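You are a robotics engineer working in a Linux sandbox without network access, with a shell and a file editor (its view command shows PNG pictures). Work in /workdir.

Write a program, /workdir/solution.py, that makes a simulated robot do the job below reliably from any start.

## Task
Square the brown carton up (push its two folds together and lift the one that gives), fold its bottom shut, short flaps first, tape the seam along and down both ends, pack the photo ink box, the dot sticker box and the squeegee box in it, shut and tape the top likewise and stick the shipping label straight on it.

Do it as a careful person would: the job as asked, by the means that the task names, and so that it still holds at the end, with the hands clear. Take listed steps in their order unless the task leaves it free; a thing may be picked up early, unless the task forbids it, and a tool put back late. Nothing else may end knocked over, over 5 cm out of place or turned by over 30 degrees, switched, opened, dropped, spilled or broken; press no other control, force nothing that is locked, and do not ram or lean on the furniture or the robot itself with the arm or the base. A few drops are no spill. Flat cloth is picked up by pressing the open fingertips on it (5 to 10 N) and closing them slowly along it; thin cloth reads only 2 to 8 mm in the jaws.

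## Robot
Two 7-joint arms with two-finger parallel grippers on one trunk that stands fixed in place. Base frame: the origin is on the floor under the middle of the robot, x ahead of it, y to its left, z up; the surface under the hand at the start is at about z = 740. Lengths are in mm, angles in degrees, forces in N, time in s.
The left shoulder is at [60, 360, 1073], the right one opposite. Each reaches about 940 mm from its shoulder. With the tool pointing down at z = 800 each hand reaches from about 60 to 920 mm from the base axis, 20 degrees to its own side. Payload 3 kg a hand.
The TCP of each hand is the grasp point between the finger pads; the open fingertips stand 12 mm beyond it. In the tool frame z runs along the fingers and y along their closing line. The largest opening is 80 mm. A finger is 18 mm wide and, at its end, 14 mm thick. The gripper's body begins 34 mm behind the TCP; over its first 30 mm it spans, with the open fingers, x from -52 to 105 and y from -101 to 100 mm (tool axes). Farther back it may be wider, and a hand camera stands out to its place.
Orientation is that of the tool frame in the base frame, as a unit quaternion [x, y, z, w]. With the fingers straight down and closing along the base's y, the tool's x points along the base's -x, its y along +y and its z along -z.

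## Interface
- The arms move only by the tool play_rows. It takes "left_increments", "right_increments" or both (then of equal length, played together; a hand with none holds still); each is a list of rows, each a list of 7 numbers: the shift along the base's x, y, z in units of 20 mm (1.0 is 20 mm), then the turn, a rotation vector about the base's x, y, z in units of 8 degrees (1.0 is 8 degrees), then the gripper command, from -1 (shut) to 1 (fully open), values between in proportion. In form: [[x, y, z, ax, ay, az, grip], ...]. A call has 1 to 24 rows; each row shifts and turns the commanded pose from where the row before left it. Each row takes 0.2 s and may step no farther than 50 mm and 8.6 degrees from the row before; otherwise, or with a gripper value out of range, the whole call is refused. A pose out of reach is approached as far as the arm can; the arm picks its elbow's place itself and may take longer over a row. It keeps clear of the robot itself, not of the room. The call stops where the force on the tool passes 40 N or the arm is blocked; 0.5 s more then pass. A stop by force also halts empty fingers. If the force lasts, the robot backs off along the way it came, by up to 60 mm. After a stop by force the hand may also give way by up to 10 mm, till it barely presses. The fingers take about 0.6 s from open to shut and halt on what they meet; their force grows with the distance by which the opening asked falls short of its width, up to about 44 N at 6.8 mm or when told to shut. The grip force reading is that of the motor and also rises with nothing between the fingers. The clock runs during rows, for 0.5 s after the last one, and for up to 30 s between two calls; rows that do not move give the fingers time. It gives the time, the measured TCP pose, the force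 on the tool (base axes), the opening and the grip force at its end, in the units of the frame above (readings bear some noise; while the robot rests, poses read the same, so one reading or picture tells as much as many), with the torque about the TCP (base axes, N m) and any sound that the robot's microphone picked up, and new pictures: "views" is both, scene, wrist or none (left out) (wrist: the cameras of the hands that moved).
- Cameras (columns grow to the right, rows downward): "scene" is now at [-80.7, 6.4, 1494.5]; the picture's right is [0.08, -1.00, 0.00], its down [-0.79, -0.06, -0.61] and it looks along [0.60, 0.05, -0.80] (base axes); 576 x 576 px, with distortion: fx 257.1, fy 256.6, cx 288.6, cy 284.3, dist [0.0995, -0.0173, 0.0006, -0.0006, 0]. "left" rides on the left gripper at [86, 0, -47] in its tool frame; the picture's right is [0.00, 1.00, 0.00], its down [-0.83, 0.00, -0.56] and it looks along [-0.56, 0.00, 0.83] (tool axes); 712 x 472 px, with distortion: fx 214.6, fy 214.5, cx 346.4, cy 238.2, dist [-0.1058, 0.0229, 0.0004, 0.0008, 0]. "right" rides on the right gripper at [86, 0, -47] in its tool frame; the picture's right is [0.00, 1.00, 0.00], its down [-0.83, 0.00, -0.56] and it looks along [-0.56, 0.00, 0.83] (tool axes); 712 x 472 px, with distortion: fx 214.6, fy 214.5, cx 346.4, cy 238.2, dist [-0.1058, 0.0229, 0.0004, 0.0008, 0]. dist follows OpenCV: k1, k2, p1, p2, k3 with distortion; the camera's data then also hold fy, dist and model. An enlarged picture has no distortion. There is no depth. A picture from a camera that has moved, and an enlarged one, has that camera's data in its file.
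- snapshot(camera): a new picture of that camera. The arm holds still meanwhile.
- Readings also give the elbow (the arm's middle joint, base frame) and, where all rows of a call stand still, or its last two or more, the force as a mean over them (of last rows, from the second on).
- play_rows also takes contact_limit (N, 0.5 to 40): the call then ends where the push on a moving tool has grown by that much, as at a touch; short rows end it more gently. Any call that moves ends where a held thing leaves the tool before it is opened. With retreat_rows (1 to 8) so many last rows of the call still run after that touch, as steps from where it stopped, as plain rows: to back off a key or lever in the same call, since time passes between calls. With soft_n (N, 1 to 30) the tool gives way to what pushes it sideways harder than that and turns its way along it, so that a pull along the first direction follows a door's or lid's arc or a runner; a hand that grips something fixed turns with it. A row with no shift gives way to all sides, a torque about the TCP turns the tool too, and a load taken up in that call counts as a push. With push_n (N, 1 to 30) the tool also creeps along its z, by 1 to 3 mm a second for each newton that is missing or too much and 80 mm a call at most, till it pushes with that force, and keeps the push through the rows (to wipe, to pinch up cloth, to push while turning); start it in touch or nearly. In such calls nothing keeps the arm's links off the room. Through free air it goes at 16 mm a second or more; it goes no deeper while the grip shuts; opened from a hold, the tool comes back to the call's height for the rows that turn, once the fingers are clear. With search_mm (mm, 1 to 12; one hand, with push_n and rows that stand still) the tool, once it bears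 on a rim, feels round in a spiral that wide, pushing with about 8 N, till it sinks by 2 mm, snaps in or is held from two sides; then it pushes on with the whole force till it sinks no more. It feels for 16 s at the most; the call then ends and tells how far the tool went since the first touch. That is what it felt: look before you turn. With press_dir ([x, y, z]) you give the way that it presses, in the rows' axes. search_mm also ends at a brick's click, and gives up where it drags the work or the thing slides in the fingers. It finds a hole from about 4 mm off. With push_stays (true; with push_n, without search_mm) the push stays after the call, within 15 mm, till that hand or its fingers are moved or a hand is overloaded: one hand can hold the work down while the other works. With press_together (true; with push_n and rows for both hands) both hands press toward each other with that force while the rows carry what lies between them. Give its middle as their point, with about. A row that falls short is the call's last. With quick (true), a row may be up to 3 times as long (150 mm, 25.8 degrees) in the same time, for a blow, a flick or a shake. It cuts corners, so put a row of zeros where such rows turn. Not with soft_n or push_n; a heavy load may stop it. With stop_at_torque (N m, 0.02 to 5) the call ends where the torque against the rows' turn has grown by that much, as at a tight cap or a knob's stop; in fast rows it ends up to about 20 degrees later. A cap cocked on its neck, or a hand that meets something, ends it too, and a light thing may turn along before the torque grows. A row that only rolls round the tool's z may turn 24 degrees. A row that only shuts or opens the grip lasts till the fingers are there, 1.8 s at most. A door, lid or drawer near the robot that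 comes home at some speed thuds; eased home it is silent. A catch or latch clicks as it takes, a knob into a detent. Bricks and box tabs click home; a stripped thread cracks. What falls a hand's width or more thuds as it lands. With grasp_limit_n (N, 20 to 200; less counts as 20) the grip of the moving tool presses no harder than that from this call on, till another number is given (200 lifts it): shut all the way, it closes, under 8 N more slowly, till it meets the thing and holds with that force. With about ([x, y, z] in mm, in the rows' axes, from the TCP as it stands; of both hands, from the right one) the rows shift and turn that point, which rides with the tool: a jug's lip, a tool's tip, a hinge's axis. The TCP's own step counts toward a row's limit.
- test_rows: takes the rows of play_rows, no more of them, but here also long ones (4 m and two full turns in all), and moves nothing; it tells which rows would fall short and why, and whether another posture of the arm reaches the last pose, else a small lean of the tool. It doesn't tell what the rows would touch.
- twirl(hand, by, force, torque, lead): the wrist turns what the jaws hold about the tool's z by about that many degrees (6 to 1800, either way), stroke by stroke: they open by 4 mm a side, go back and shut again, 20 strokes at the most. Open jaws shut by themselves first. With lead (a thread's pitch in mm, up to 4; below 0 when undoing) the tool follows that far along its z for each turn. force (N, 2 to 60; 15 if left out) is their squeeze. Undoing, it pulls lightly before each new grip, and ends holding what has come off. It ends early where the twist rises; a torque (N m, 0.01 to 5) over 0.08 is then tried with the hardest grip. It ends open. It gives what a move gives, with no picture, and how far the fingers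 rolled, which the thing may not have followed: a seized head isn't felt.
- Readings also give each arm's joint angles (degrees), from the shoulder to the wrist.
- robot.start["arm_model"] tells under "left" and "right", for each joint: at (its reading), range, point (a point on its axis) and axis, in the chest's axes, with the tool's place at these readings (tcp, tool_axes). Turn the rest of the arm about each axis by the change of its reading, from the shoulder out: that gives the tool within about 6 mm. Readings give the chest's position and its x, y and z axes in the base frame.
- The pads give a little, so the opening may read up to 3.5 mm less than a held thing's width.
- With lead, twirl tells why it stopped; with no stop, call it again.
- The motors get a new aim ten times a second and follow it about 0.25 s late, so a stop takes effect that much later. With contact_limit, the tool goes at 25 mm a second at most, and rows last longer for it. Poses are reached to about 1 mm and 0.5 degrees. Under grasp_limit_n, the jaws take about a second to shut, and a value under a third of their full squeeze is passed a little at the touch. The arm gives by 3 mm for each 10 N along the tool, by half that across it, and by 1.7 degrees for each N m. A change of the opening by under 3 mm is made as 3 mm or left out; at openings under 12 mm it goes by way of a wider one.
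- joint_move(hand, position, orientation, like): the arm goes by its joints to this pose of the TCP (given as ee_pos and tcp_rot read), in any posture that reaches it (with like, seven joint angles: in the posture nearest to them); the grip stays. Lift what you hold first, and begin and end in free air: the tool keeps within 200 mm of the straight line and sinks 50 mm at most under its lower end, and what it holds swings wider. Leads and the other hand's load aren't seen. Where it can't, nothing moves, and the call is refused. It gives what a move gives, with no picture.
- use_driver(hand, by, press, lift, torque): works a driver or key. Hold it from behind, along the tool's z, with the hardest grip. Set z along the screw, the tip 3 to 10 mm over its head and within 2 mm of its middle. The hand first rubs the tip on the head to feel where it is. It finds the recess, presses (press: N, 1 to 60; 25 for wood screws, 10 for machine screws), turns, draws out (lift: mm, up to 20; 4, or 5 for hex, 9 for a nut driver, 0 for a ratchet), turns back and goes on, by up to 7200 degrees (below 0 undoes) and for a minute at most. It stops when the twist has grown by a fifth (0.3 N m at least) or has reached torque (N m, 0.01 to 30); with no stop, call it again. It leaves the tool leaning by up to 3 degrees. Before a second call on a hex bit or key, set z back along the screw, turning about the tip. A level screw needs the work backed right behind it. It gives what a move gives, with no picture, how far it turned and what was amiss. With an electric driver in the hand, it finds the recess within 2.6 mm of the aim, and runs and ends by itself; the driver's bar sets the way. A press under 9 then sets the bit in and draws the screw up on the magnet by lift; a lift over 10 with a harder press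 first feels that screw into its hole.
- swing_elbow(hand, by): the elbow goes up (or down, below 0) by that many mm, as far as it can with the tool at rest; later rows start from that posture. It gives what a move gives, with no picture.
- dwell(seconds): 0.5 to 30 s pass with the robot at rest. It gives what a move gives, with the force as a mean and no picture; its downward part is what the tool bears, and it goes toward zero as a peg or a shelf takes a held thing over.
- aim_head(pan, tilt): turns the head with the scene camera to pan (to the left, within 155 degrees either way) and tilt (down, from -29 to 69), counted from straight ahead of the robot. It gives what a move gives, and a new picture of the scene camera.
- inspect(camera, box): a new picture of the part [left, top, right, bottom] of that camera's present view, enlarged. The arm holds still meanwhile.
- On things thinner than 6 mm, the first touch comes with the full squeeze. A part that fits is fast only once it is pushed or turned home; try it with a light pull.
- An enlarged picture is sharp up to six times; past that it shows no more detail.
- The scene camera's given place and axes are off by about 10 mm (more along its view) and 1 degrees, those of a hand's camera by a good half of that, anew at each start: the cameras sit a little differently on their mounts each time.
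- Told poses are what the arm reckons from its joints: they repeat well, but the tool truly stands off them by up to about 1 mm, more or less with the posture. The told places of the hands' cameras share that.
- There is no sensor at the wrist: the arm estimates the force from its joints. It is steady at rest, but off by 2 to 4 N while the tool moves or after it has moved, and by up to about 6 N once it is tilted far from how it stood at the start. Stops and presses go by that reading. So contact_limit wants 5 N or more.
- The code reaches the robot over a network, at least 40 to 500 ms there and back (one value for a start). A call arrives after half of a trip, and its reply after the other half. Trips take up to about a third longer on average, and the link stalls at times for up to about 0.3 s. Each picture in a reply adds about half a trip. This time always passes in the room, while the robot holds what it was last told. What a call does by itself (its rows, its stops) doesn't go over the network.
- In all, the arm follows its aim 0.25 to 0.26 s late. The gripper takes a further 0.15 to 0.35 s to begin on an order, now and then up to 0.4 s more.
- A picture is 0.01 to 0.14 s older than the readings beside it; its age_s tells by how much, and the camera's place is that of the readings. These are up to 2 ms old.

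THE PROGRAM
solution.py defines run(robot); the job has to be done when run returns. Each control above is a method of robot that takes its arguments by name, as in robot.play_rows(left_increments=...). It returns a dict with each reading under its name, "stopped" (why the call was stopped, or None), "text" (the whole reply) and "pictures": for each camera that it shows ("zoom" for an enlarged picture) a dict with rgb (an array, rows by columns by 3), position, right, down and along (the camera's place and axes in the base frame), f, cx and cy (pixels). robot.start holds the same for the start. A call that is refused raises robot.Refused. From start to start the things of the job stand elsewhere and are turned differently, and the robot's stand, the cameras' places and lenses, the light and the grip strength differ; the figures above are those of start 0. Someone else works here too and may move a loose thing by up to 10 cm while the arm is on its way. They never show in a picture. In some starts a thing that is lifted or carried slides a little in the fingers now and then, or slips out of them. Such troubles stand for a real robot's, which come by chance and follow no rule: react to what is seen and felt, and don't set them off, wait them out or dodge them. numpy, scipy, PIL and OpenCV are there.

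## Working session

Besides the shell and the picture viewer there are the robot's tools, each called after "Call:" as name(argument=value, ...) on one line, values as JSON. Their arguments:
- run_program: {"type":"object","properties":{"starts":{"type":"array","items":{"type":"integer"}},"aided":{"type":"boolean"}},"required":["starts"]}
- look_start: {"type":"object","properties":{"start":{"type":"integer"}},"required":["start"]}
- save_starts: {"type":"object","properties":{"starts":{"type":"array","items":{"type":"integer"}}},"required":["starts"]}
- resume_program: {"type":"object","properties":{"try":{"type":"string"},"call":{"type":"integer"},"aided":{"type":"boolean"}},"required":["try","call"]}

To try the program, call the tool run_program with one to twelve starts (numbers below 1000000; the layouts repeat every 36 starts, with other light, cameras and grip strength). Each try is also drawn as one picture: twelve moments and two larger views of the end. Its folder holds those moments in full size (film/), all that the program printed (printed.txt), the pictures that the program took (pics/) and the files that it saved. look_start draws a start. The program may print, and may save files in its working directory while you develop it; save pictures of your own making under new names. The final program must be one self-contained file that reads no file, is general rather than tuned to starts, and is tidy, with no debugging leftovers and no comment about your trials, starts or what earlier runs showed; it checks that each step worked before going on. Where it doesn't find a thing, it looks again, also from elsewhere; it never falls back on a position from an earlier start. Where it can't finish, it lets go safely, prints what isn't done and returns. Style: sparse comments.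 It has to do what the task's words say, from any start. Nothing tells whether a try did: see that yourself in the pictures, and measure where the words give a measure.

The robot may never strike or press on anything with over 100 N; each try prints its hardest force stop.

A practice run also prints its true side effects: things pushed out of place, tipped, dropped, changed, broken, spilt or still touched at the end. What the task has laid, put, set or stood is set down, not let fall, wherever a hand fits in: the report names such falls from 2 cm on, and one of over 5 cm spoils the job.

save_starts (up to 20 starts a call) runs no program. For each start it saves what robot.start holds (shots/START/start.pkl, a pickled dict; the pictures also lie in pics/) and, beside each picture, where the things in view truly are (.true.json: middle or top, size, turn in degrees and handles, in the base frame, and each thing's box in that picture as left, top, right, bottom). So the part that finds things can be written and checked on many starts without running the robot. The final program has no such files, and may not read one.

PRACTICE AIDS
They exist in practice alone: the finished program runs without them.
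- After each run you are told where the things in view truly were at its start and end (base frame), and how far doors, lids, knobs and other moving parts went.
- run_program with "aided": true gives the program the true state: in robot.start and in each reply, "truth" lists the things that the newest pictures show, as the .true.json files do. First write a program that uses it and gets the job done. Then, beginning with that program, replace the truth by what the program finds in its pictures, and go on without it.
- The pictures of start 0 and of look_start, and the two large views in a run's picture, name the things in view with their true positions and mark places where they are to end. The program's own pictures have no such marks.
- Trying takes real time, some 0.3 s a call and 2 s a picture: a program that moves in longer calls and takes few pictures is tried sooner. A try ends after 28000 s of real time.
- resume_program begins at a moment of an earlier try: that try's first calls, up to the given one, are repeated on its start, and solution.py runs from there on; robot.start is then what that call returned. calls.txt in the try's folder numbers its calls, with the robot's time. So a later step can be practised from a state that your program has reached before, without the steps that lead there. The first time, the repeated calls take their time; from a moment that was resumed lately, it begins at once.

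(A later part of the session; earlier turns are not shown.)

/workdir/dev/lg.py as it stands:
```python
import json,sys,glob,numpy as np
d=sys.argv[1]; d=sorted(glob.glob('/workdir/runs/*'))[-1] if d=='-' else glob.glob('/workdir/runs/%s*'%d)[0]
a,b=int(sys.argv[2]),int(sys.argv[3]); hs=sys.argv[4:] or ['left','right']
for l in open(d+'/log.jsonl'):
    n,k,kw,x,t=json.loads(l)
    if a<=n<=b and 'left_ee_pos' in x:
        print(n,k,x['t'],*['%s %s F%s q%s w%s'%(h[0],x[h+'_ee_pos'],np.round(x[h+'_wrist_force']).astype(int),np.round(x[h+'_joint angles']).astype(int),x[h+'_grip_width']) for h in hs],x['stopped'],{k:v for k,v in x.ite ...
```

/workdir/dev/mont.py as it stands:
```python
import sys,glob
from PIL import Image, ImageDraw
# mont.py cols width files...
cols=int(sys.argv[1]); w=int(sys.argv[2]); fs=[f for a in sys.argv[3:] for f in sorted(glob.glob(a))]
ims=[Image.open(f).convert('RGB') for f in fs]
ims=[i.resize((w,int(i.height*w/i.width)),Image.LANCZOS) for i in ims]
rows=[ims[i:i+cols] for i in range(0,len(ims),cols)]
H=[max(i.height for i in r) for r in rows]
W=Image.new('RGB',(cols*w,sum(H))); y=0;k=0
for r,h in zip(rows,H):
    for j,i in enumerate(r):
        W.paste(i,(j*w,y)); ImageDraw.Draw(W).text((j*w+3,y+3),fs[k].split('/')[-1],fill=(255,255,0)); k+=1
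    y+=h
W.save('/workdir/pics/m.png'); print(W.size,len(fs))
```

```bash
cd /workdir; python3 dev/mont.py 2 712 "runs/036_start1/pics/16[45]_*.png" "runs/036_start1/pics/1[05][75]_zoom.png"; python3 dev/lg.py 036 107 118 right
```

```text
(1424, 1184) 4
107 play_rows 224.8 r [548.1, -574.3, 1083.5] F[ 0  0 -4] q[-127   66   92  142  -90   12 -144] w21.8 None {}
108 play_rows 226.2 r [548.1, -519.0, 1057.4] F[ 0  1 -4] q[-124   68   91  144 -112   15 -123] w21.8 None {}
109 play_rows 228.0 r [547.4, -506.0, 1057.7] F[-1  1 -5] q[-123   69   92  145 -114   17 -120] w21.8 None {}
110 play_rows 230.0 r [547.7, -498.8, 1057.9] F[ 0 -3 -3] q[-123   69   93  146 -117   19 -118] w22.1 None {}
111 play_rows 235.2 r [547.6, -338.3, 1135.0] F[-1 -1  8] q[-118   53  123  152 -113   41 -106] w22.1 None {}
112 play_rows 236.6 r [547.4, -337.7, 1135.0] F[ 0 -1  8] q[-118   53  123  152 -113   41 -106] w21.8 None {}
113 play_rows 239.5 r [547.4, -338.0, 1134.9] F[ 0 -1  7] q[-118   53  123  152 -113   41 -106] w21.8 None {}
114 play_rows 244.9 r [547.8, -210.8, 1126.9] F[ 0  0 -4] q[-100   46  122  148 -111   44  -82] w21.8 None {}
115 play_rows 246.8 r [547.8, -211.2, 1092.9] F[ 0  2 -2] q[ -98   45  118  149 -118   43  -77] w21.8 None {}
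116 play_rows 248.2 r [547.3, -211.0, 1185.2] F[ 1  0 -4] q[-102   49  129  145 -101   46  -92] w21.8 None {}
117 play_rows 251.2 r [547.7, -604.7, 1173.4] F[ 0  1 -5] q[-127   80  106  138  -78   32 -155] w21.8 None {}
```

View /workdir/pics/m.png

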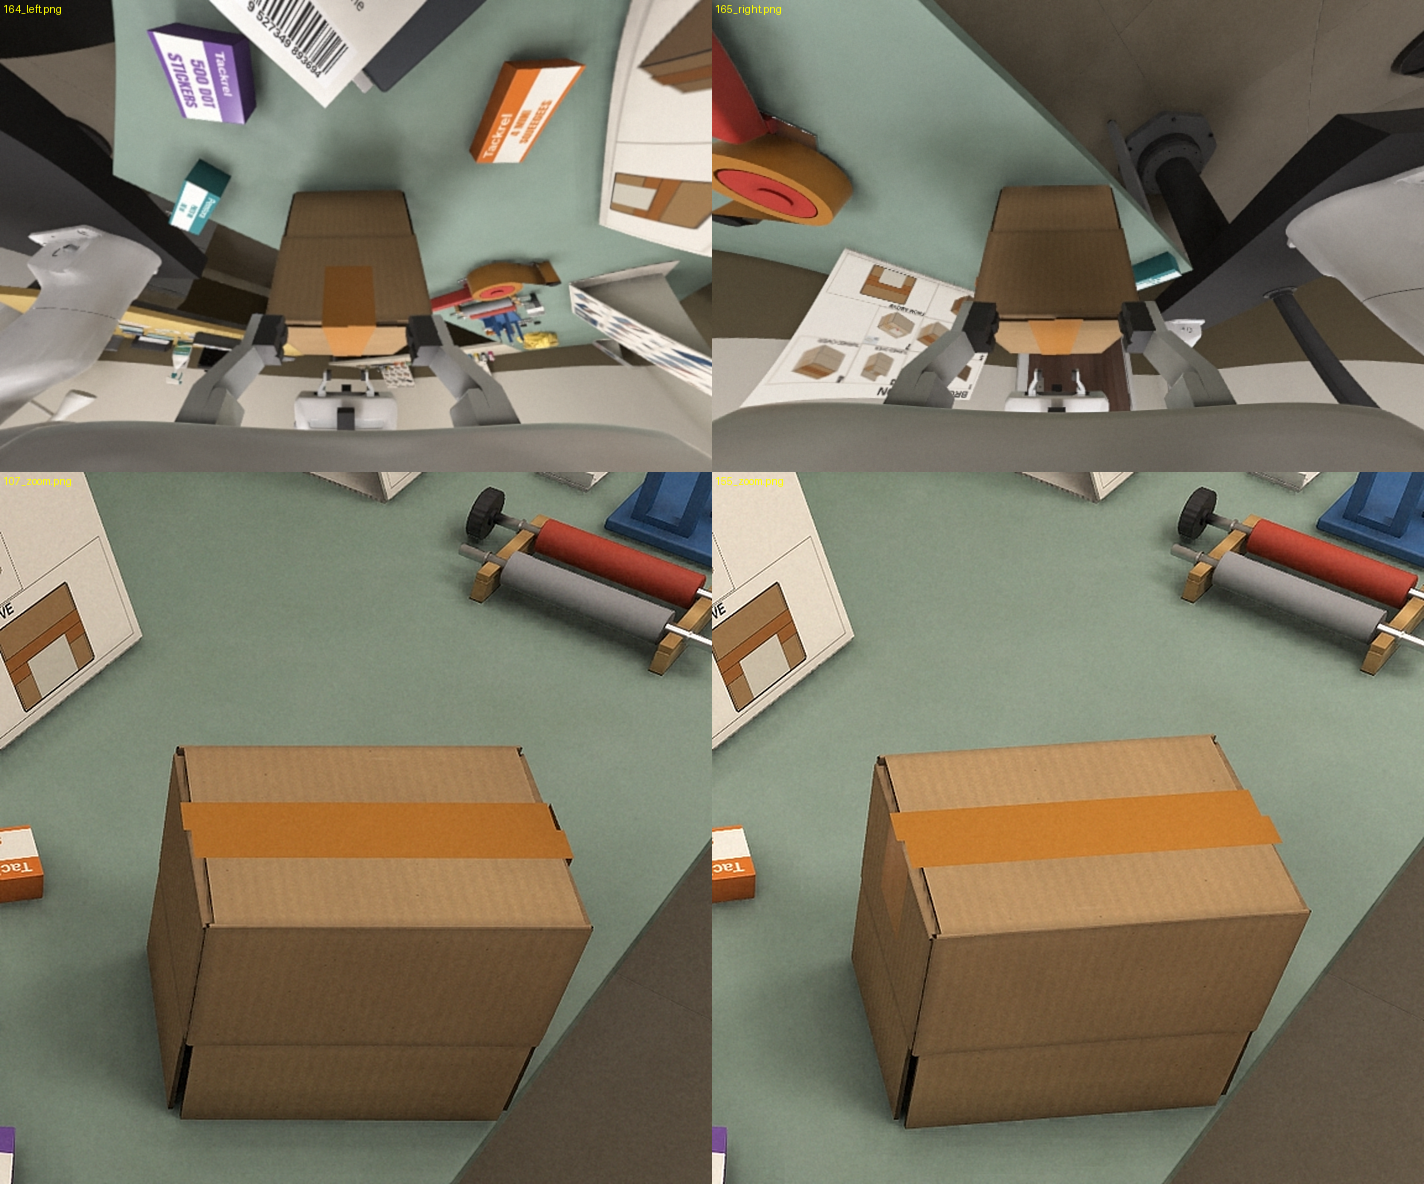

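```bash
cd /workdir; python3 dev/lg.py 036 67 78 right; python3 dev/lg.py 036 67 72 left;  python3 dev/lg.py 036 105 112 left; cat runs/036_start1/printed.txt | head -20; cat dev/lg.py; cat runs/036_start1/calls.txt | sed -n '60,85p'
```

```text
67 play_rows 133.4 r [518.5, -574.8, 1085.1] F[ 0  0 -4] q[-134   67   95  146 -102   14 -130] w21.8 None {}
68 play_rows 134.8 r [524.0, -520.0, 1058.9] F[ 0 -1 -3] q[-129   71   94  149 -119   21 -114] w21.8 None {}
69 play_rows 136.6 r [525.6, -506.9, 1058.4] F[ 1  0 -5] q[-128   72   95  150 -121   23 -111] w21.8 None {}
70 play_rows 138.6 r [526.2, -498.6, 1058.4] F[ 0 -4 -5] q[-128   72   96  151 -123   25 -110] w22.1 None {'heard': 'rip'}
71 play_rows 144.0 r [542.5, -339.8, 1136.7] F[-1 -2  9] q[-118   53  126  153 -110   48 -103] w22.1 None {'heard': 'rip, rip, rip'}
72 play_rows 145.4 r [542.8, -338.9, 1136.4] F[ 0 -1  9] q[-118   53  126  153 -110   48 -103] w21.8 None {}
73 play_rows 147.6 r [542.7, -338.9, 1136.4] F[ 0 -1  8] q[-118   53  126  153 -110   48 -103] w21.8 None {}
74 play_rows 153.0 r [555.8, -212.3, 1128.4] F[-1  0 -3] q[-100   42  124  147 -108   48  -78] w21.8 None {'heard': 'rip, rip, rip'}
75 play_rows 154.8 r [555.8, -212.4, 1093.0] F[ 0  0 -4] q[ -98   40  120  148 -114   46  -72] w21.8 None {'heard': 'snap'}
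76 play_rows 156.1 r [555.8, -212.4, 1186.3] F[-1  0 -3] q[-101   46  130  143 -100   50  -87] w21.8 None {}
77 play_rows 159.3 r [515.2, -604.2, 1173.9] F[ 0  0 -5] q[-134   80  108  143  -85   33 -146] w21.8 None {}
67 play_rows 133.4 l [557.4, -210.6, 933.4] F[-2  1 12] q[ 10  46  42  97 -42  22   6] w29.9 None {}
68 play_rows 134.8 l [557.6, -210.6, 933.4] F[-2  0 12] q[ 10  46  42  97 -42  22   6] w29.9 None {}
69 play_rows 136.6 l [557.6, -210.6, 933.4] F[-2  1 12] q[ 10  46  42  97 -42  22   6] w29.9 None {}
70 play_rows 138.6 l [557.6, -210.2, 933.3] F[-1  2 14] q[ 10  46  42  97 -42  22   6] w29.9 None {'heard': 'rip'}
71 play_rows 144.0 l [557.2, -210.5, 933.3] F[ 0  0 13] q[ 10  46  42  97 -42  22   6] w29.9 None {'heard': 'rip, rip, rip'}
72 play_rows 145.4 l [562.1, -150.0, 971.0] F[-2  1 -2] q[ -3  39  51 107 -39  22   2] w29.9 None {}
105 play_rows 218.3 l [547.6, -209.8, 933.7] F[-2  2  4] q[ 10  44  42  99 -42  21   8] w29.9 None {}
106 play_rows 223.4 l [547.6, -209.8, 933.7] F[-2  2  5] q[ 10  44  42  99 -42  21   8] w29.9 None {}
107 play_rows 224.8 l [547.8, -209.8, 933.5] F[-2  3 12] q[ 11  44  42  99 -42  21   8] w29.9 None {}
108 play_rows 226.2 l [547.8, -209.8, 933.5] F[-2  2 12] q[ 11  44  42  99 -42  21   8] w29.9 None {}
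109 play_rows 228.0 l [547.8, -209.8, 933.5] F[-2  3 12] q[ 11  44  42  99 -42  21   8] w29.9 None {}
110 play_rows 230.0 l [547.8, -209.8, 933.5] F[-2  4 12] q[ 11  44  42  99 -42  21   8] w29.9 None {}
111 play_rows 235.2 l [547.6, -209.8, 933.5] F[-2  3 10] q[ 11  44  42  99 -42  21   8] w29.9 None {}
112 play_rows 236.6 l [546.5, -148.4, 972.7] F[ 0  0 -2] q[ -3  37  51 110 -39  21   4] w29.9 None {}
  SOUND rip
  SOUND rip, rip, rip
   (-40, 10, 80) [-1. -2.  9.] [-0.29, -0.09, 0.12] 22.1
  SOUND rip, rip, rip
   (140, 12, 95) [-1.  0. -3.] [0.19, -0.37, -0.13] 21.8
  SOUND snap
   (140, -23, 95) [ 0.  0. -4.] [0.08, -0.13, 0.3] 21.8
taped [472.0, -296.0, 866.0] -96.0 90 kbf90 kw88 fbf90 lbf90 ltf-1 lw92 rbf90 rw92
== tape call 78 real 39
  q [-65  28  99 138 -29  22 -12] [-67  64  77  69 -38  70 -56]
t169.6 r [846.8, -535.2, 771.1] F[ 0  0 -1] w22 
t171.6 r [846.4, -535.7, 769.9] F[0 0 0] w60 
{'name': 'red tape gun', 'centre': [873.0, -478.0, 769.0], 'size': [307.0, 125.0, 58.0], 'yaw': 50.0, 'tilt': 0, 'foot_top_z': [740.0, 798.0], 'handles': [[826.0, -561.0, 769.0]]}
== park call 84 real 58
  q [ 19  26  35 115 -46  16  35] [ -71   57   83  108  -52   77 -112]
t184.0 l [628.9, -196.4, 911.7] F[ 0  4 -2] w0 | r [464.9, -403.7, 910.7] F[0 1 1] w0 
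  q [ 14  51  36  86 -43  24  14] [-103   56   93  145  -58   66 -106]
turn [537.0, -225.0, 866.0] -175.0 90 kbf90 ktf1 kw88 fbf90 ftf1 lbf90 lw92 rbf90 rtf-0 rw92
  q [ 26  29  35 110 -50  21  43] [ -58   57   77   98  -50   78 -110]
t195.3 l [608.2, -171.9, 911.7] F[0 1 0] w0 | r [486.4, -428.6, 910.9] F[0 0 0] w0 
import json,sys,glob,numpy as np
d=sys.argv[1]; d=sorted(glob.glob('/workdir/runs/*'))[-1] if d=='-' else glob.glob('/workdir/runs/%s*'%d)[0]
a,b=int(sys.argv[2]),int(sys.argv[3]); hs=sys.argv[4:] or ['left','right']
for l in open(d+'/log.jsonl'):
    n,k,kw,x,t=json.loads(l)
    if a<=n<=b and 'left_ee_pos' in x:
        print(n,k,x['t'],*['%s %s F%s q%s w%s'%(h[0],x[h+'_ee_pos'],np.round(x[h+'_wrist_force']).astype(int),np.round(x[h+'_joint angles']).astype(int),x[h+'_grip_width']) for h in hs],x['stopped'],{k:v for k,v in x.items() if not k.startswith(('left_','right_','chest','head','left joints','right joints')) and k not in('t','stopped')})
60 114.7 s inspect
61 117.6 s play_rows
62 119.6 s play_rows
63 121.4 s play_rows
64 123.5 s play_rows
65 126.2 s play_rows
66 132.0 s play_rows
67 133.4 s play_rows
68 134.8 s play_rows
69 136.6 s play_rows
70 138.6 s play_rows
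71 144.0 s play_rows
72 145.4 s play_rows
73 147.6 s play_rows
74 153.0 s play_rows
75 154.8 s play_rows
76 156.1 s play_rows
77 159.3 s play_rows
78 159.6 s inspect
79 164.3 s play_rows
80 167.4 s play_rows
81 169.6 s play_rows
82 171.6 s play_rows
83 174.6 s play_rows
84 174.9 s snapshot
85 178.6 s play_rows
```

```bash
cd /workdir; for r in 031 032 033 034 035; do d=$(ls -d runs/${r}*); echo "##### $d"; sed -n '/^def tape/,$p' $d/solution.py | cut -c1-220 | head -40; cat $d/printed.txt | cut -c1-160 | tail -32; done
```

```text
##### runs/031_start1
def tape(b,S):
    W,t,H=S['W'],-hd(S['yaw']),S['H']+7
    g=lambda a,z,psi:gunpose(W+t*a+Z*(H+z),t,psi)
    def look(tag,a):
        print(tag,b.last['right_torque'],b.last['left_wrist_force']); T=state(b,tag,W+t*a+Z*H,35); print([(n,x) for n,x in T.items() if 'tape' in n and 'gun' not in n])
    b.go(left=(b.cmd['left'][0]-Z*4,),step=2)
    b.go(right=g(-135,-50,105))
    b.go(right=g(-122,-50,105),step=4)
    b.go(right=g(-111,-50,105),step=3); look('touch',-108)
    b.go(right=g(-111,-7,105),step=5); look('edge',-108)
    b.play({'right':[g(-101-10*cs(a),-7+15*sn(a),105) for a in np.arange(1,9)*90/8]})
    b.go(right=g(-70,8,100),step=6); look('top',-80)
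    b.go(right=g(-20,5,95),step=6); look('top',-80)
def run(robot):
    stages(robot,[drag,opening,stand,grab,square,short,long,gun,tape],first='short',run='029_start1')
== long call 60 real 44
  q [ 10  46  42  97 -42  22   6] [-35  48  22  71  14  55 -78]
t123.5 r [846.3, -535.6, 768.6] F[0 0 0] w22 
t126.2 r [782.4, -612.2, 1068.3] F[ 0  2 -5] w22 
  q [ 10  46  42  97 -42  22   6] [-41  39  23  70  15  65 -79]
t132.0 r [518.3, -574.7, 1084.8] F[ 0  0 -4] w22 
  q [ 10  46  42  97 -42  22   6] [-134   67   95  146 -102   14 -130]
== gun call 66 real 83
t133.4 l [557.5, -210.5, 933.2] F[-2  1 12] w30 
t134.8 r [524.1, -519.6, 1054.6] F[ 0 -1 -4] w22 
t136.6 r [525.6, -506.7, 1054.4] F[ 1  0 -5] w22 
t138.6 r [526.9, -498.0, 1054.6] F[ 0 -4 -5] w22 
touch [-0.97, -0.2, -0.01] [-1.2, 2.6, 14.3]
touch [474.0, -297.0, 867.0] -96.0 90 kbf90 ktf2 kw88 fbf90 ftf-0 lbf90 ltf-1 lw92 rbf90
[]
  SOUND rip, rip
t142.2 r [526.6, -497.0, 1098.0] F[ 0 -5 -5] w22 
edge [-0.61, -0.11, -0.05] [-1.6, 3.3, 13.5]
edge [474.0, -297.0, 867.0] -96.0 90 kbf90 ktf2 kw88 fbf90 ftf-0 lbf90 ltf-1 lw92 rbf90
[]
  SOUND rip
t145.1 r [527.8, -488.7, 1113.7] F[ 0 -7 -1] w23 
  SOUND rip
t147.9 r [532.6, -441.4, 1119.6] F[-1 -7 -4] w26 
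top [-1.41, -0.27, -0.13] [-2.4, 6.5, 14.7]
top [474.0, -296.0, 867.0] -96.0 90 kbf90 ktf2 kw88 fbf90 ftf-0 lbf90 ltf-1 lw92 rbf90
[]
t151.7 r [539.8, -375.4, 1121.5] F[ 2 -9 -5] w33 
top [-1.64, -0.5, 0.27] [-1.0, 8.4, 13.6]
top [474.0, -295.0, 868.0] -96.0 90 kbf90 ktf3 kw88 fbf90 ftf-0 lbf90 ltf-1 lw92 rbf90
[]
== tape call 78 real 130
##### runs/032_start1
def tape(b,S):
    W,t,H=S['W'],-hd(S['yaw']),S['H']+7; b.quiet=False
    g=lambda a,z,psi:gunpose(W+t*a+Z*(H+z),t,psi)
    def look(tag,a,h=35):
        print(tag,b.last['right_torque'],b.last['left_wrist_force']); T=state(b,tag,W+t*a+Z*H,h)
    def run(*K):
        P=[]
        for k0,k1 in zip(K,K[1:]):
            n=int(max(np.hypot(k1[0]-k0[0],k1[1]-k0[1])/7,abs(k1[2]-k0[2])/4))+1
            P+=[g(*(A(*k0)+(A(*k1)-k0)*(i+1)/n)) for i in range(n)]
        b.play({'right':P}); print('  ',K[-1],b.last['right_torque'])
    b.go(left=(b.cmd['left'][0]-Z*4,),step=2)
    b.go(right=g(-135,-46,105))
    b.go(right=g(-122,-46,105),step=4)
    b.go(right=g(-112,-46,105),step=3)
    run((-112,-46,105),(-112,-3,98))
    run((-112,-3,98),(-114,4,88),(-112,9,78))
    run((-112,9,78),(-105,10,72),(-95,9.5,68)); look('edge',-80)
    run((-95,9.5,68),(-40,9,68)); look('top',-60)
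    b.go(left=(b.pos('left')+Z*40+t*60,)); b.go(left=(A(480,250,1100),))
    look('free',0,50)
    run((-40,9,68),(30,8,50)); look('top',0,50)
    run((30,8,50),(95,6,35)); look('top',40,50); J(b)
def tape2(b,S):
    W,t,H=S['W'],-hd(S['yaw']),S['H']+7; b.quiet=False
    g=lambda a,z,psi:gunpose(W+t*a+Z*(H+z),t,psi)
    def look(tag,a,h=35):
        print(tag,b.last['right_torque']); T=state(b,tag,W+t*a+Z*H,h)
    def run(*K):
        P=[]
        for k0,k1 in zip(K,K[1:]):
            n=int(max(np.hypot(k1[0]-k0[0],k1[1]-k0[1])/7,abs(k1[2]-k0[2])/4))+1
            P+=[g(*(A(*k0)+(A(*k1)-k0)*(i+1)/n)) for i in range(n)]
        b.play({'right':P}); print('  ',K[-1],b.last['right_torque'])
    run((95,6,35),(108,6.5,33),(116,3,30),(119,-5,30)); look('edge',60,50)
    run((119,-5,30),(118,-50,30)); look('wall',60,50); J(b)
    run((118,-50,30),(118,-50,60)); look('cut',60,50)
    run((118,-50,60),(125,-50,85)); look('cut',60,50); J(b)
    run((125,-50,85),(200,-20,85)); look('off',60,60)
def run(robot):
  SOUND rip, rip
t159.1 r [571.2, -63.5, 1068.5] F[-2 -2  1] w22 
   (95, 6, 35) [-0.77, -0.36, 0.15]
top [-0.77, -0.36, 0.15] [-1.5, 2.5, -0.3]
top [472.0, -296.0, 866.0] -96.0 90 kbf90 ktf1 kw88 fbf90 lbf90 ltf-1 lw92 rbf90
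  q [-108   58  120  149  -36   49  -27] [ -93  -10  137  125  -81   65 -111]
== tape call 83 real 98
t161.6 r [575.0, -27.7, 1045.0] F[-1 -2  4] w23 
   (119, -5, 30) [-1.18, -0.29, 0.38]
edge [-1.18, -0.29, 0.38]
edge [472.0, -296.0, 866.0] -96.0 90 kbf90 kw88 fbf90 lbf90 ltf-1 lw92 rbf90
  SOUND rip
t164.2 r [574.8, -28.2, 1001.2] F[0 1 7] w29 
   (118, -50, 30) [-1.69, -0.11, 0.23]
wall [-1.69, -0.11, 0.23]
wall [472.0, -296.0, 866.0] -96.0 90 kbf90 ktf1 kw88 fbf90 lbf90 ltf-1 lw92 rbf90
  q [-108   58  120  149  -36   49  -27] [ -94  -25  140  119  -76   62 -110]
t167.1 r [566.1, -111.8, 1063.1] F[ 1  0 11] w34 
   (118, -50, 60) [-1.79, 0.58, 0.13]
cut [-1.79, 0.58, 0.13]
cut [471.0, -296.0, 866.0] -96.0 90 kbf90 ktf0 kw88 fbf90 lbf90 ltf-1 lw92 rbf90
  SOUND snap
t169.8 r [558.4, -193.4, 1072.2] F[ 1 -1 -3] w22 
   (125, -50, 85) [0.01, -0.28, -0.04]
cut [0.01, -0.28, -0.04]
cut [487.0, -318.0, 866.0] -93.0 90 kbf90 kw88 fbf90 ftf1 lbf90 ltf-1 lw92 rbf90 rw92
  q [-108   58  120  149  -36   49  -27] [-104   24  128  146 -110   42  -70]
t173.4 r [566.7, -119.0, 1102.6] F[ 0  0 -4] w22 
   (200, -20, 85) [-0.05, -0.51, -0.06]
off [-0.05, -0.51, -0.06]
off [487.0, -318.0, 866.0] -93.0 90 kbf90 kw88 fbf90 lbf90 ltf-1 lw92 rbf90 rw92
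== tape2 call 93 real 120
##### runs/033_start1
def tape(b,S):
    W,t,H=S['W'],-hd(S['yaw']),S['H']+7; b.quiet=False
    g=lambda a,z,psi:gunpose(W+t*a+Z*(H+z),t,psi)
    def look(tag,a,h=35):
        print(tag,b.last['right_torque'],b.last['left_wrist_force']); T=state(b,tag,W+t*a+Z*H,h)
    def run(*K):
        P=[]
        for k0,k1 in zip(K,K[1:]):
            n=int(max(np.hypot(k1[0]-k0[0],k1[1]-k0[1])/7,abs(k1[2]-k0[2])/4))+1
            P+=[g(*(A(*k0)+(A(*k1)-k0)*(i+1)/n)) for i in range(n)]
        b.play({'right':P}); print('  ',K[-1],b.last['right_torque'])
    b.go(left=(b.cmd['left'][0]-Z*4,),step=2)
    b.go(right=g(-135,-46,105))
    b.go(right=g(-122,-46,105),step=4)
    b.go(right=g(-112,-46,105),step=3)
    run((-112,-46,105),(-112,-3,98))
    run((-112,-3,98),(-114,4,88),(-112,9,78))
    run((-112,9,78),(-105,10,72),(-95,9.5,68)); look('edge',-80)
    run((-95,9.5,68),(-40,9,68)); look('top',-60)
    b.go(left=(b.pos('left')+Z*40+t*60,)); b.go(left=(A(480,250,1100),))
    look('free',0,50)
    run((-40,9,68),(30,8,50)); look('top',0,50)
    run((30,8,50),(95,6,35)); look('top',40,50); J(b)
def tape2(b,S):
    W,t,H=S['W'],-hd(S['yaw']),S['H']+7; b.quiet=False
    g=lambda a,z,psi:gunpose(W+t*a+Z*(H+z),t,psi)
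    def look(tag,a,h=35):
        print(tag,b.last['right_torque']); T=state(b,tag,W+t*a+Z*H,h)
    def run(*K):
        P=[]
        for k0,k1 in zip(K,K[1:]):
            n=int(max(np.hypot(k1[0]-k0[0],k1[1]-k0[1])/7,abs(k1[2]-k0[2])/4))+1
            P+=[g(*(A(*k0)+(A(*k1)-k0)*(i+1)/n)) for i in range(n)]
        b.play({'right':P}); print('  ',K[-1],b.last['right_torque'])
    def side(tag): print(tag,b.last['right_torque']); state(b,tag,W+t*90+Z*(H-20),40)
    run((95,6,35),(110,9,33),(126,9,30))
    run((126,9,30),(126,0,30),(123,-10,30)); side('edge')
    run((123,-10,30),(121,-50,30)); side('wall'); J(b)
    run((121,-50,30),(121,-50,55)); side('cut')
    run((121,-50,55),(125,-50,85)); side('cut'); J(b)
t161.7 r [575.6, -21.2, 1057.4] F[-1 -1 -4] w22 
   (126, 9, 30) [0.1, -0.3, 0.21]
t163.3 r [575.3, -24.1, 1038.5] F[-1  1 -4] w22 
   (123, -10, 30) [0.3, -0.25, 0.17]
edge [0.3, -0.25, 0.17]
edge [472.0, -297.0, 866.0] -96.0 90 kbf90 kw88 fbf90 lbf90 ltf-1 lw92 rbf90
t165.8 r [575.4, -25.5, 998.2] F[-2  0 -4] w22 
   (121, -50, 30) [0.34, -0.22, 0.26]
wall [0.34, -0.22, 0.26]
wall [472.0, -299.0, 866.0] -96.0 90 kbf90 kw88 fbf90 lbf90 ltf-1 lw92 rbf90
  q [-108   58  120  149  -36   49  -27] [ -94  -25  139  119  -76   61 -109]
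t168.5 r [567.7, -94.2, 1051.7] F[-1  0 -4] w22 
   (121, -50, 55) [0.31, -0.34, 0.07]
cut [0.31, -0.34, 0.07]
cut [472.0, -302.0, 866.0] -96.0 90 kbf90 kw88 fbf90 lbf90 ltf-1 lw92 rbf90
  SOUND snap
t171.3 r [558.0, -192.8, 1072.1] F[-1  2 -2] w22 
   (125, -50, 85) [0.02, -0.02, -0.03]
cut [0.02, -0.02, -0.03]
cut [469.0, -338.0, 866.0] -97.0 90 kbf90 kw88 fbf90 lbf90 ltf-1 lw92 rbf90 rw92
  q [-108   58  120  149  -36   49  -27] [-103   25  127  146 -109   43  -72]
t173.5 r [560.7, -168.5, 1192.0] F[ 0  0 -4] w22 
t176.5 r [520.7, -552.1, 1186.1] F[ 0  0 -4] w22 
off [-0.02, -0.14, -0.07]
off [469.0, -338.0, 866.0] -97.0 90 kbf90 kw88 fbf90 lbf90 rbf90 rw92
t180.1 l [572.3, -83.0, 948.2] F[ 2  2 -1] w30 
  q [-18  49  65 104 -38  45 -37] [-134   72  114  146  -91   32 -139]
== tape2 call 97 real 99
##### runs/034_start1
def tape(b,S):
    W,t,H=S['W'],-hd(S['yaw']),S['H']+7; b.quiet=False
    g=lambda a,z,psi:gunpose(W+t*a+Z*(H+z),t,psi)
    def look(tag,a,h=35):
        print(tag,b.last['right_torque'],b.last['left_wrist_force']); T=state(b,tag,W+t*a+Z*H,h)
    def run(*K):
        P=[]
        for k0,k1 in zip(K,K[1:]):
            n=int(max(np.hypot(k1[0]-k0[0],k1[1]-k0[1])/7,abs(k1[2]-k0[2])/4))+1
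            P+=[g(*(A(*k0)+(A(*k1)-k0)*(i+1)/n)) for i in range(n)]
        b.play({'right':P}); print('  ',K[-1],b.last['right_torque'])
    b.go(left=(b.cmd['left'][0]-Z*4,),step=2)
    b.go(right=g(-135,-46,105))
    b.go(right=g(-122,-46,105),step=4)
    b.go(right=g(-112,-46,105),step=3)
    run((-112,-46,105),(-112,-3,98))
    run((-112,-3,98),(-114,4,88),(-112,9,78))
    run((-112,9,78),(-105,10,72),(-95,9.5,68)); look('edge',-80)
    run((-95,9.5,68),(-40,9,68)); look('top',-60)
    b.go(left=(b.pos('left')+Z*40+t*60,)); b.go(left=(A(480,250,1100),))
    look('free',0,50)
    run((-40,9,68),(30,8,50)); look('top',0,50)
    run((30,8,50),(95,6,35)); look('top',40,50); J(b)
def tape2(b,S):
    W,t,H=S['W'],-hd(S['yaw']),S['H']+7; b.quiet=False
    g=lambda a,z,psi:gunpose(W+t*a+Z*(H+z),t,psi)
    def look(tag,a,h=35):
        print(tag,b.last['right_torque']); T=state(b,tag,W+t*a+Z*H,h)
    def run(*K):
        P=[]
        for k0,k1 in zip(K,K[1:]):
            n=int(max(np.hypot(k1[0]-k0[0],k1[1]-k0[1])/7,abs(k1[2]-k0[2])/4))+1
            P+=[g(*(A(*k0)+(A(*k1)-k0)*(i+1)/n)) for i in range(n)]
        b.play({'right':P}); print('  ',K[-1],b.last['right_torque'])
    def side(tag): print(tag,b.last['right_torque']); state(b,tag,W+t*90+Z*(H-20),40)
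    run((95,6,35),(95,10,85))
    run((95,10,85),(110,10,90),(140,12,95))
    for k0,k1 in [((140,12,95),(140,0,95)),((140,0,95),(140,-10,95)),((140,-10,95),(140,-20,95)),((140,-20,95),(140,-30,95)),((140,-30,95),(135,-38,95))]:
        run(k0,k1)
    side('cut'); J(b)
   (140, -20, 95) [-0.14, -0.25, 0.21]
t170.2 r [555.6, -212.8, 1089.1] F[0 2 4] w22 
   (140, -30, 95) [0.35, -0.28, 0.18]
t171.3 r [554.2, -216.8, 1084.8] F[ 0  4 14] w23 
   (135, -38, 95) [0.85, -0.21, 0.15]
cut [0.85, -0.21, 0.15]
cut [472.0, -300.0, 866.0] -96.0 90 kbf90 fbf90 ftf1 lbf90 ltf-1 lw92
  q [-108   58  120  149  -36   49  -27] [-102   36  121  148 -117   41  -66]
t173.6 r [556.9, -203.7, 1185.9] F[ 0  0 -4] w22 
t176.6 r [514.3, -605.1, 1174.5] F[ 0  0 -4] w22 
off [-0.11, -0.04, -0.06]
off [472.0, -300.0, 866.0] -96.0 90 kbf90 kw88 fbf90
== tape2 call 94 real 23
spin [472.0, -300.0, 866.0] -96.0 90 kbf90 kw88 fbf90 rbf90 rtf-0 rw92
Traceback (most recent call last):
  File "solution.py", line 376, in run
    stages(robot,[drag,opening,stand,grab,square,short,long,gun,tape,tape2,spin],first='tape',run='032_start1')
    ~~~~~~^^^^^^^^^^^^^^^^^^^^^^^^^^^^^^^^^^^^^^^^^^^^^^^^^^^^^^^^^^^^^^^^^^^^^^^^^^^^^^^^^^^^^^^^^^^^^^^^^^^^^
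  File "solution.py", line 178, in stages
    if f(b,S) is False: break
       ~^^^^^
  File "solution.py", line 367, in spin
    W,a,yaw=where(state(b,'spin',S['W']+Z*H,50))
            ~~~~~^^^^^^^^^^^^^^^^^^^^^^^^^^^^^^^
  File "solution.py", line 261, in where
    return W,T['brown carton left wall']['now'],T['brown carton']['yaw']
             ~^^^^^^^^^^^^^^^^^^^^^^^^^^
KeyError: 'brown carton left wall'
##### runs/035_start1
def tape(b,S):
    W,t,H=S['W'],-hd(S['yaw']),S['H']+7; b.quiet=False
    g=lambda a,z,psi:gunpose(W+t*a+Z*(H+z),t,psi)
    def look(tag,a,h=35):
        print(tag,b.last['right_torque'],b.last['left_wrist_force']); T=state(b,tag,W+t*a+Z*H,h)
    def run(*K):
        P=[]
        for k0,k1 in zip(K,K[1:]):
            n=int(max(np.hypot(k1[0]-k0[0],k1[1]-k0[1])/7,abs(k1[2]-k0[2])/4))+1
            P+=[g(*(A(*k0)+(A(*k1)-k0)*(i+1)/n)) for i in range(n)]
        b.play({'right':P}); print('  ',K[-1],b.last['right_torque'])
    b.go(left=(b.cmd['left'][0]-Z*4,),step=2)
    b.go(right=g(-135,-46,105))
    b.go(right=g(-122,-46,105),step=4)
    b.go(right=g(-112,-46,105),step=3)
    run((-112,-46,105),(-112,-3,98))
    run((-112,-3,98),(-114,4,88),(-112,9,78))
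    run((-112,9,78),(-105,10,72),(-95,9.5,68)); look('edge',-80)
    run((-95,9.5,68),(-40,9,68)); look('top',-60)
    b.go(left=(b.pos('left')+Z*40+t*60,)); b.go(left=(A(480,250,1100),))
    look('free',0,50)
    run((-40,9,68),(30,8,50)); look('top',0,50)
    run((30,8,50),(95,6,35)); look('top',40,50); J(b)
def tape2(b,S):
    W,t,H=S['W'],-hd(S['yaw']),S['H']+7; b.quiet=False
    g=lambda a,z,psi:gunpose(W+t*a+Z*(H+z),t,psi)
    def look(tag,a,h=35):
        print(tag,b.last['right_torque']); T=state(b,tag,W+t*a+Z*H,h)
    def run(*K):
        P=[]
        for k0,k1 in zip(K,K[1:]):
            n=int(max(np.hypot(k1[0]-k0[0],k1[1]-k0[1])/7,abs(k1[2]-k0[2])/4))+1
            P+=[g(*(A(*k0)+(A(*k1)-k0)*(i+1)/n)) for i in range(n)]
        b.play({'right':P}); print('  ',K[-1],b.last['right_torque'])
    def side(tag): print(tag,b.last['right_torque']); state(b,tag,W+t*90+Z*(H-20),40)
    run((95,6,35),(95,10,85))
    run((95,10,85),(110,10,90),(140,12,95))
    for k0,k1 in [((140,12,95),(140,0,95)),((140,0,95),(140,-10,95)),((140,-10,95),(140,-20,95)),((140,-20,95),(140,-30,95)),((140,-30,95),(135,-38,95))]:
        run(k0,k1)
    side('cut'); J(b)
spin [472.0, -300.0, 866.0] -96.0 90 kbf90 kw88 fbf90 rbf90 rtf-0 rw92
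t181.9 l [540.8, -302.3, 953.0] F[-2  4 -3] w80 
  q [ 34  49  29  77 -58  38  60] [-135   77  108  143  -81   30 -148]
t183.7 l [542.0, -301.8, 933.7] F[0 4 5] w80 
t186.9 l [545.7, -299.6, 933.8] F[0 0 6] w80 
  q [ 15  62  52  78 -47  31  -6] [-135   77  108  143  -81   30 -148]
t188.3 l [545.7, -298.9, 952.8] F[ 0  1 -2] w80 
spin [472.0, -281.0, 866.0] -105.0 90 kbf90 kw88 fbf90 ftf1 lbf90 ltf-1 lw92 rbf90 rw92
t191.1 l [539.0, -295.9, 952.9] F[-1  2 -1] w80 
  q [ 34  47  28  80 -57  36  60] [-135   77  108  143  -81   30 -148]
t192.9 l [539.9, -295.3, 933.6] F[-2  3  6] w80 
t196.1 l [543.5, -292.9, 933.8] F[-1  1  6] w80 
  q [ 14  61  52  81 -48  30  -5] [-135   77  108  143  -81   30 -148]
t197.5 l [543.2, -293.0, 953.0] F[1 0 0] w80 
spin [474.0, -262.0, 866.0] -115.0 90 kbf90 kw88 fbf90 ftf1 lbf90 lw92 rbf90 rtf-0 rw92
t200.4 l [537.1, -289.5, 952.8] F[-1  0 -1] w80 
  q [ 33  46  28  82 -58  36  61] [-135   77  108  143  -81   30 -148]
t202.2 l [537.3, -289.4, 933.4] F[-1  5  5] w80 
t205.4 l [540.6, -287.0, 933.7] F[-2 -1  6] w80 
  q [ 13  60  53  82 -49  30  -4] [-135   77  108  143  -81   30 -148]
t206.8 l [540.5, -286.7, 953.0] F[-1  2 -1] w80 
spin [475.0, -250.0, 866.0] -121.0 90 kbf90 kw88 fbf90 ftf1 lbf90 lw92 rbf90 rtf-0 rw92
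t209.6 l [534.1, -283.9, 952.3] F[-1  2 -2] w80 
  q [ 32  45  29  83 -59  36  63] [-135   77  108  143  -81   30 -148]
t211.4 l [535.1, -283.6, 933.3] F[-1  2  5] w80 
t214.6 l [538.1, -280.9, 933.8] F[0 2 7] w80 
  q [ 11  60  53  84 -50  29  -2] [-135   77  108  143  -81   30 -148]
t216.0 l [538.6, -280.1, 952.2] F[ 0  2 -1] w80 
spin [477.0, -239.0, 866.0] -126.0 90 kbf90 kw88 fbf90 ftf1 lbf90 ltf-1 lw92 rbf90 rw92
== spin call 115 real 75
```

```bash
cd /workdir; cat dev/bik.py; cat dev/off.py; cat dev/fake.py; cat /tmp/a.py
```

```text
exec(open('/workdir/dev/off.py').read())
sn=lambda a:np.sin(np.radians(a)); cs=lambda a:np.cos(np.radians(a))
def bfk(a,q):
    n=len(q); R=np.tile(np.eye(3),(n,1,1)); t=np.zeros((n,3)); P=np.empty((n,7,3)); W=np.empty((n,7,3))
    an=np.radians(q-a.q0); s_,c_=np.sin(an),1-np.cos(an)
    for i in range(7):
        P[:,i]=R@a.P[i]+t; W[:,i]=R@a.W[i]
        R=R+R@(s_[:,i,None,None]*a.K[i]+c_[:,i,None,None]*a.K2[i]); t=P[:,i]-R@a.P[i]
    return R@a.tcp+t,R@a.R,P,W
def bik(a,p,R,q,it,center=0.15):
    mid=a.lim.mean(1); half=(a.lim[:,1]-a.lim[:,0])/2
    for k in range(it+1):
        p1,R1,P,W=bfk(a,q)
        e=np.concatenate([(p-p1)/300,Rot.from_matrix(R@R1.transpose(0,2,1)).as_rotvec()],1)
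        if k==it: break
        Jt=np.concatenate([np.cross(W,p1[:,None]-P)/300,W],2); J=Jt.transpose(0,2,1)
        x=(q-mid)/half; w=1/(1+150*np.clip(abs(x)-0.85,0,1))
        n=-center*x**5*(k<it-2)
        Jw=Jt*w[:,:,None]
        y=np.linalg.solve(J@Jw+1e-3*np.eye(6),(e-(J@n[...,None])[...,0])[...,None])
        dq=(Jw@y)[...,0]+n
        dq*=np.minimum(1,0.4/(abs(dq).max(1,keepdims=True)+1e-9))
        q=np.clip(q+np.degrees(dq),a.lim[:,0]+1,a.lim[:,1]-1)
    return q,300*np.linalg.norm(e,axis=1),P
def scan(tag,h,f,cs_=CORNERS,v=0,sd=None):
    a=ARM[h]; S=np.array(sd if sd is not None else seeds(h),float); m=len(S)
    paths=[f(C) for C in cs_]; K=len(paths[0])
    pp=lambda i:(np.repeat([x[i][0] for x in paths],m,0),np.repeat([x[i][1] for x in paths],m,0))
    q=np.tile(S,(len(cs_),1)); p,R=pp(0); q,err,P=bik(a,p,R,q,40)
    mg=np.minimum(q-a.lim[:,0],a.lim[:,1]-q).min(1); el=P[:,3,2]; Q=[q]
    for i in range(1,K):
        p1,R1=pp(i); rv=Rot.from_matrix(R1@R.transpose(0,2,1)).as_rotvec()
        n=int(max(np.linalg.norm(p1-p,axis=1).max()/70,np.linalg.norm(rv,axis=1).max()/0.3))+1
        for k in range(1,n+1):
            q,e,P=bik(a,p+(p1-p)*k/n,Rot.from_rotvec(rv*k/n).as_matrix()@R,q,7)
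            err=np.maximum(err,e); mg=np.minimum(mg,np.minimum(q-a.lim[:,0],a.lim[:,1]-q).min(1)); el=np.minimum(el,P[:,3,2])
        p,R=p1,R1; Q.append(q)
    sc=np.where(err<6,np.minimum(mg,25)+np.minimum(el-1150,0)*0.1+el*0.005,-1e3).reshape(-1,m); o=[]
    for c in range(len(cs_)):
        j=c*m+sc[c].argmax(); o.append('--' if sc[c].max()<-500 else '%d/%d'%(mg[j],el[j]))
        if v and c<v and sc[c].max()>-500: print(np.array([x[j] for x in Q]).round().astype(int))
    print(tag,h[0],' '.join(o),flush=True)
def gunpose(P,s,psi,gx,lam):
    x=-cs(psi)*s-sn(psi)*Z; y=-sn(psi)*s+cs(psi)*Z; z=np.cross(x,y)
    o=P-235*x+33*y
    return o+gx*x, frame(-z*cs(lam)+x*sn(lam),-x)
def balls(h,q,g=0):
    p,R,P,W=ARM[h].fk(q); o=[]; W[::2]*=1 if h=='right' else -1
    def cap(a,b,r,n,name): o.extend((a+(b-a)*k,r,name) for k in np.linspace(0,1,n))
    cap(P[1]-60*W[1],P[1]+60*W[1],60,3,'l2'); cap(P[2]-220*W[2],P[2]-70*W[2],60,4,'l3'); cap(P[3]-60*W[3],P[3]+60*W[3],60,3,'l4')
    cap(P[4]-310*W[4],P[4]-210*W[4],60,3,'l5'); cap(P[4]-200*W[4]-70*W[5],P[4]-20*W[4]-80*W[5],30,6,'l5b')
    cap(P[5]-70*W[5],P[5]+10*W[5],60,3,'l6'); cap(P[6]-160*W[6],P[6]-27*W[6],44,5,'l7')
    T=lambda *v:p+R@A(*v)
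    cap(T(0,-78,-62),T(0,78,-62),25,7,'hand'); cap(T(0,-70,-82),T(0,70,-82),28,6,'hand'); cap(T(-38,0,-62),T(-38,0,-72),17,2,'block'); cap(T(90,0,-64),T(90,0,-72),19,2,'cam')
    for sg in (1,-1): cap(T(0,sg*(g/2+7),4),T(0,sg*(g/2+14),-28),10,3,'finger')
    return np.array([x[0] for x in o]),np.array([x[1] for x in o]),[x[2] for x in o]
def gap(ql,qr,gl=0,gr=0):
    a,ra,na=balls('left',ql,gl); b,rb,nb=balls('right',qr,gr)
    d=np.linalg.norm(a[:,None]-b[None],axis=2)-ra[:,None]-rb[None]; i,j=np.unravel_index(d.argmin(),d.shape)
    return int(d[i,j]),na[i],nb[j]
import pickle,glob,os
for f in ['lib0.py','kin.py','cam.py']: exec(open('/workdir/dev/'+f).read())
np.set_printoptions(precision=1,suppress=True,linewidth=180)
def start(s): return pickle.load(open(f'/workdir/shots/{s}/start.pkl','rb'))
def truth(s):
    T={}
    for c in ['scene','left','right']:
        for t in json.load(open(f'/workdir/shots/{s}/pics/000_{c}.true.json'))['things']: T[t['name']]=t
    return T
def load(f):
    f=f[:-4] if f.endswith('.png') else f
    p=json.load(open(f+'.json')); p['rgb']=cv2.imread(f+'.png')[:,:,::-1].copy()
    for k in ('position','right','down','along'): p[k]=np.array(p[k])
    return p
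def ortho(pic,o,ex,ey,w,h,res=1.0):
    X,Y=np.meshgrid(np.arange(0,w,res),np.arange(0,h,res))
    uv=np.nan_to_num(project(pic,np.asarray(o,float)+X[...,None]*np.asarray(ex)+Y[...,None]*np.asarray(ey)),nan=-9).astype(np.float32)
    return cv2.remap(pic['rgb'],uv[...,0],uv[...,1],cv2.INTER_LINEAR)
def show(im): cv2.imwrite('/workdir/pics/m.png',im[:,:,::-1])
S0=start(0)
ARM={h:Arm(S0['arm_model'][h],np.array(S0['chest position'])) for h in ('left','right')}
U=A(1,-1,0)/2**.5; V=A(1,1,0)/2**.5
CORNERS=[A(205,-23,740),A(205,-164,740),A(276,-94,740),A(276,48,740),A(240,83,740),A(240,-129,740)]
def seeds(h):
    sg=1 if h=='right' else -1
    out=[]
    for q1,q3 in [(0,0),(-40,50),(40,-50),(-70,80),(70,-80)]:
        for q5 in (-90,0,90):
            for q7 in (-160,-45,70): out.append([q1,20,q3,110,q5,60,q7])
    return out
def track(h,poses,q):
    a=ARM[h]; Q=[]; worst=0
    for i,(p,R) in enumerate(poses):
        if i:
            p0,R0=poses[i-1]; rv=Rot.from_matrix(R@R0.T).as_rotvec()
            n=int(max(np.linalg.norm(p-p0)/80,np.linalg.norm(rv)/0.35))+1
            for k in range(1,n):
                q,e=a.ik(p0+(p-p0)*k/n,Rot.from_rotvec(rv*k/n).as_matrix()@R0,q,12,0.15); worst=max(worst,e)
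        q,e=a.ik(p,R,q,60 if i==0 else 25,0.15); Q.append(q); worst=max(worst,e)
        if worst>8: break
    return np.array(Q),worst
def best(h,poses,sd=None):
    res=[]; seen=[]
    for s in (sd or seeds(h)):
        q,e=ARM[h].ik(*poses[0],s,50,0.15)
        if e>3 or any(abs(q-x).max()<25 for x in seen): continue
        seen.append(q)
        Q,w=track(h,poses,q)
        if w<8:
            el=min(ARM[h].fk(x)[2][3][2] for x in Q)
            res.append((min(min(ARM[h].margin(x).min() for x in Q),25)+min(el-1150,0)*0.1+el*0.005,min(ARM[h].margin(x).min() for x in Q),el,Q))
    return max(res,key=lambda r:r[0]) if res else None
def rep(tag,h,f,cs=CORNERS,v=0):
    o=[]
    for C in cs:
        r=best(h,f(C)); o.append('--' if r is None else '%d/%d'%(r[1],r[2]))
        if v and r is not None and C is cs[0]: print(r[3].round())
    print(tag,h,' '.join(o))
exec(open('/workdir/dev/bik.py').read())
class Fake:
    Refused=Exception
    def __init__(s,q,g=None):
        s.q={h:np.array(q[h],float) for h in ARM}; s.g=dict(g or {'left':80,'right':80}); s.t=0
        s.cmd={h:ARM[h].fk(s.q[h])[:2] for h in ARM}; s.reset(); s.start=dict(s.read(),arm_model=S0['arm_model']); s.start['chest position']=S0['chest position']
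    def reset(s): s.mg={h:(99,0) for h in ARM}; s.gp=(999,); s.err=0; s.low=2000
    def read(s):
        o={'t':s.t,'stopped':None,'text':''}
        for h in ARM:
            p,R=s.cmd[h]; o.update({h+'_ee_pos':list(p.round(1)),h+'_tcp_rot':list(Rot.from_matrix(R).as_quat()),h+'_wrist_force':[0,0,0],h+'_grip_width':s.g[h],h+'_joint angles':list(s.q[h])})
        return o
    def note(s):
        for h in ARM:
            m=ARM[h].margin(s.q[h]); s.mg[h]=min(s.mg[h],(int(m.min()),int(m.argmin())+1))
        s.gp=min(s.gp,gap(s.q['left'],s.q['right'],s.g['left'],s.g['right'])+(round(s.t,1),))
    def play_rows(s,**kw):
        rows={h:np.array(kw[h+'_increments']) for h in ARM if h+'_increments' in kw}; n=len(next(iter(rows.values())))
        for i in range(n):
            for h in rows:
                r=rows[h][i]; assert np.linalg.norm(r[:3])<=2.5 and (np.linalg.norm(r[3:6])<=8.6/8 or np.linalg.norm(np.cross(r[3:6],s.cmd[h][1][:,2]))<0.02),'step %s'%r
                p,R=s.cmd[h]; s.cmd[h]=p+r[:3]*20,Rot.from_rotvec(np.radians(r[3:6]*8)).as_matrix()@R; s.g[h]=(r[6]+1)*40
                if i%2 or i==n-1: s.q[h],e=ARM[h].ik(*s.cmd[h],s.q[h],6,0.02); s.err=max(s.err,e)
            s.t+=0.2
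            if i%2 or i==n-1: s.note()
        s.t+=0.8; return s.read()
    def dwell(s,seconds): s.t+=seconds; return s.read()
    def rep(s,tag):
        print('%-10s t%3.0f err%3.0f L%s R%s gap%s'%(tag,s.t,s.err,s.mg['left'],s.mg['right'],s.gp),s.q['left'].round().astype(int),s.q['right'].round().astype(int)); s.reset()
def lastq(run,n=None):
    L=[l for l in map(json.loads,open(glob.glob('/workdir/runs/%s*/log.jsonl'%run)[0])) if 'left_joint angles' in l[3] and (n is None or l[0]<=n)]
    return {h:L[-1][3][h+'_joint angles'] for h in ARM}
exec(open('/workdir/dev/fake.py').read()); exec(open('/workdir/p.py').read())
state=lambda *a:0; J=lambda b:0; Bot.show=lambda *a:None; zoomat=lambda *a:0; things=lambda r:{}; where=lambda T:(S['W'],90,-92)
r0=Fake.read; Fake.read=lambda s:dict(r0(s),right_torque=None,left_grip_force=None); Fake.snapshot=lambda s,camera:{'pictures':{camera:0}}
S=pickle.load(open('/workdir/runs/031_start1/gun.pkl','rb'))
f=Fake(lastq('031',66)); b=Bot(f)
for st in (tape,park,turn,gun2,tape2,park2): st(b,S); f.rep(st.__name__)
```

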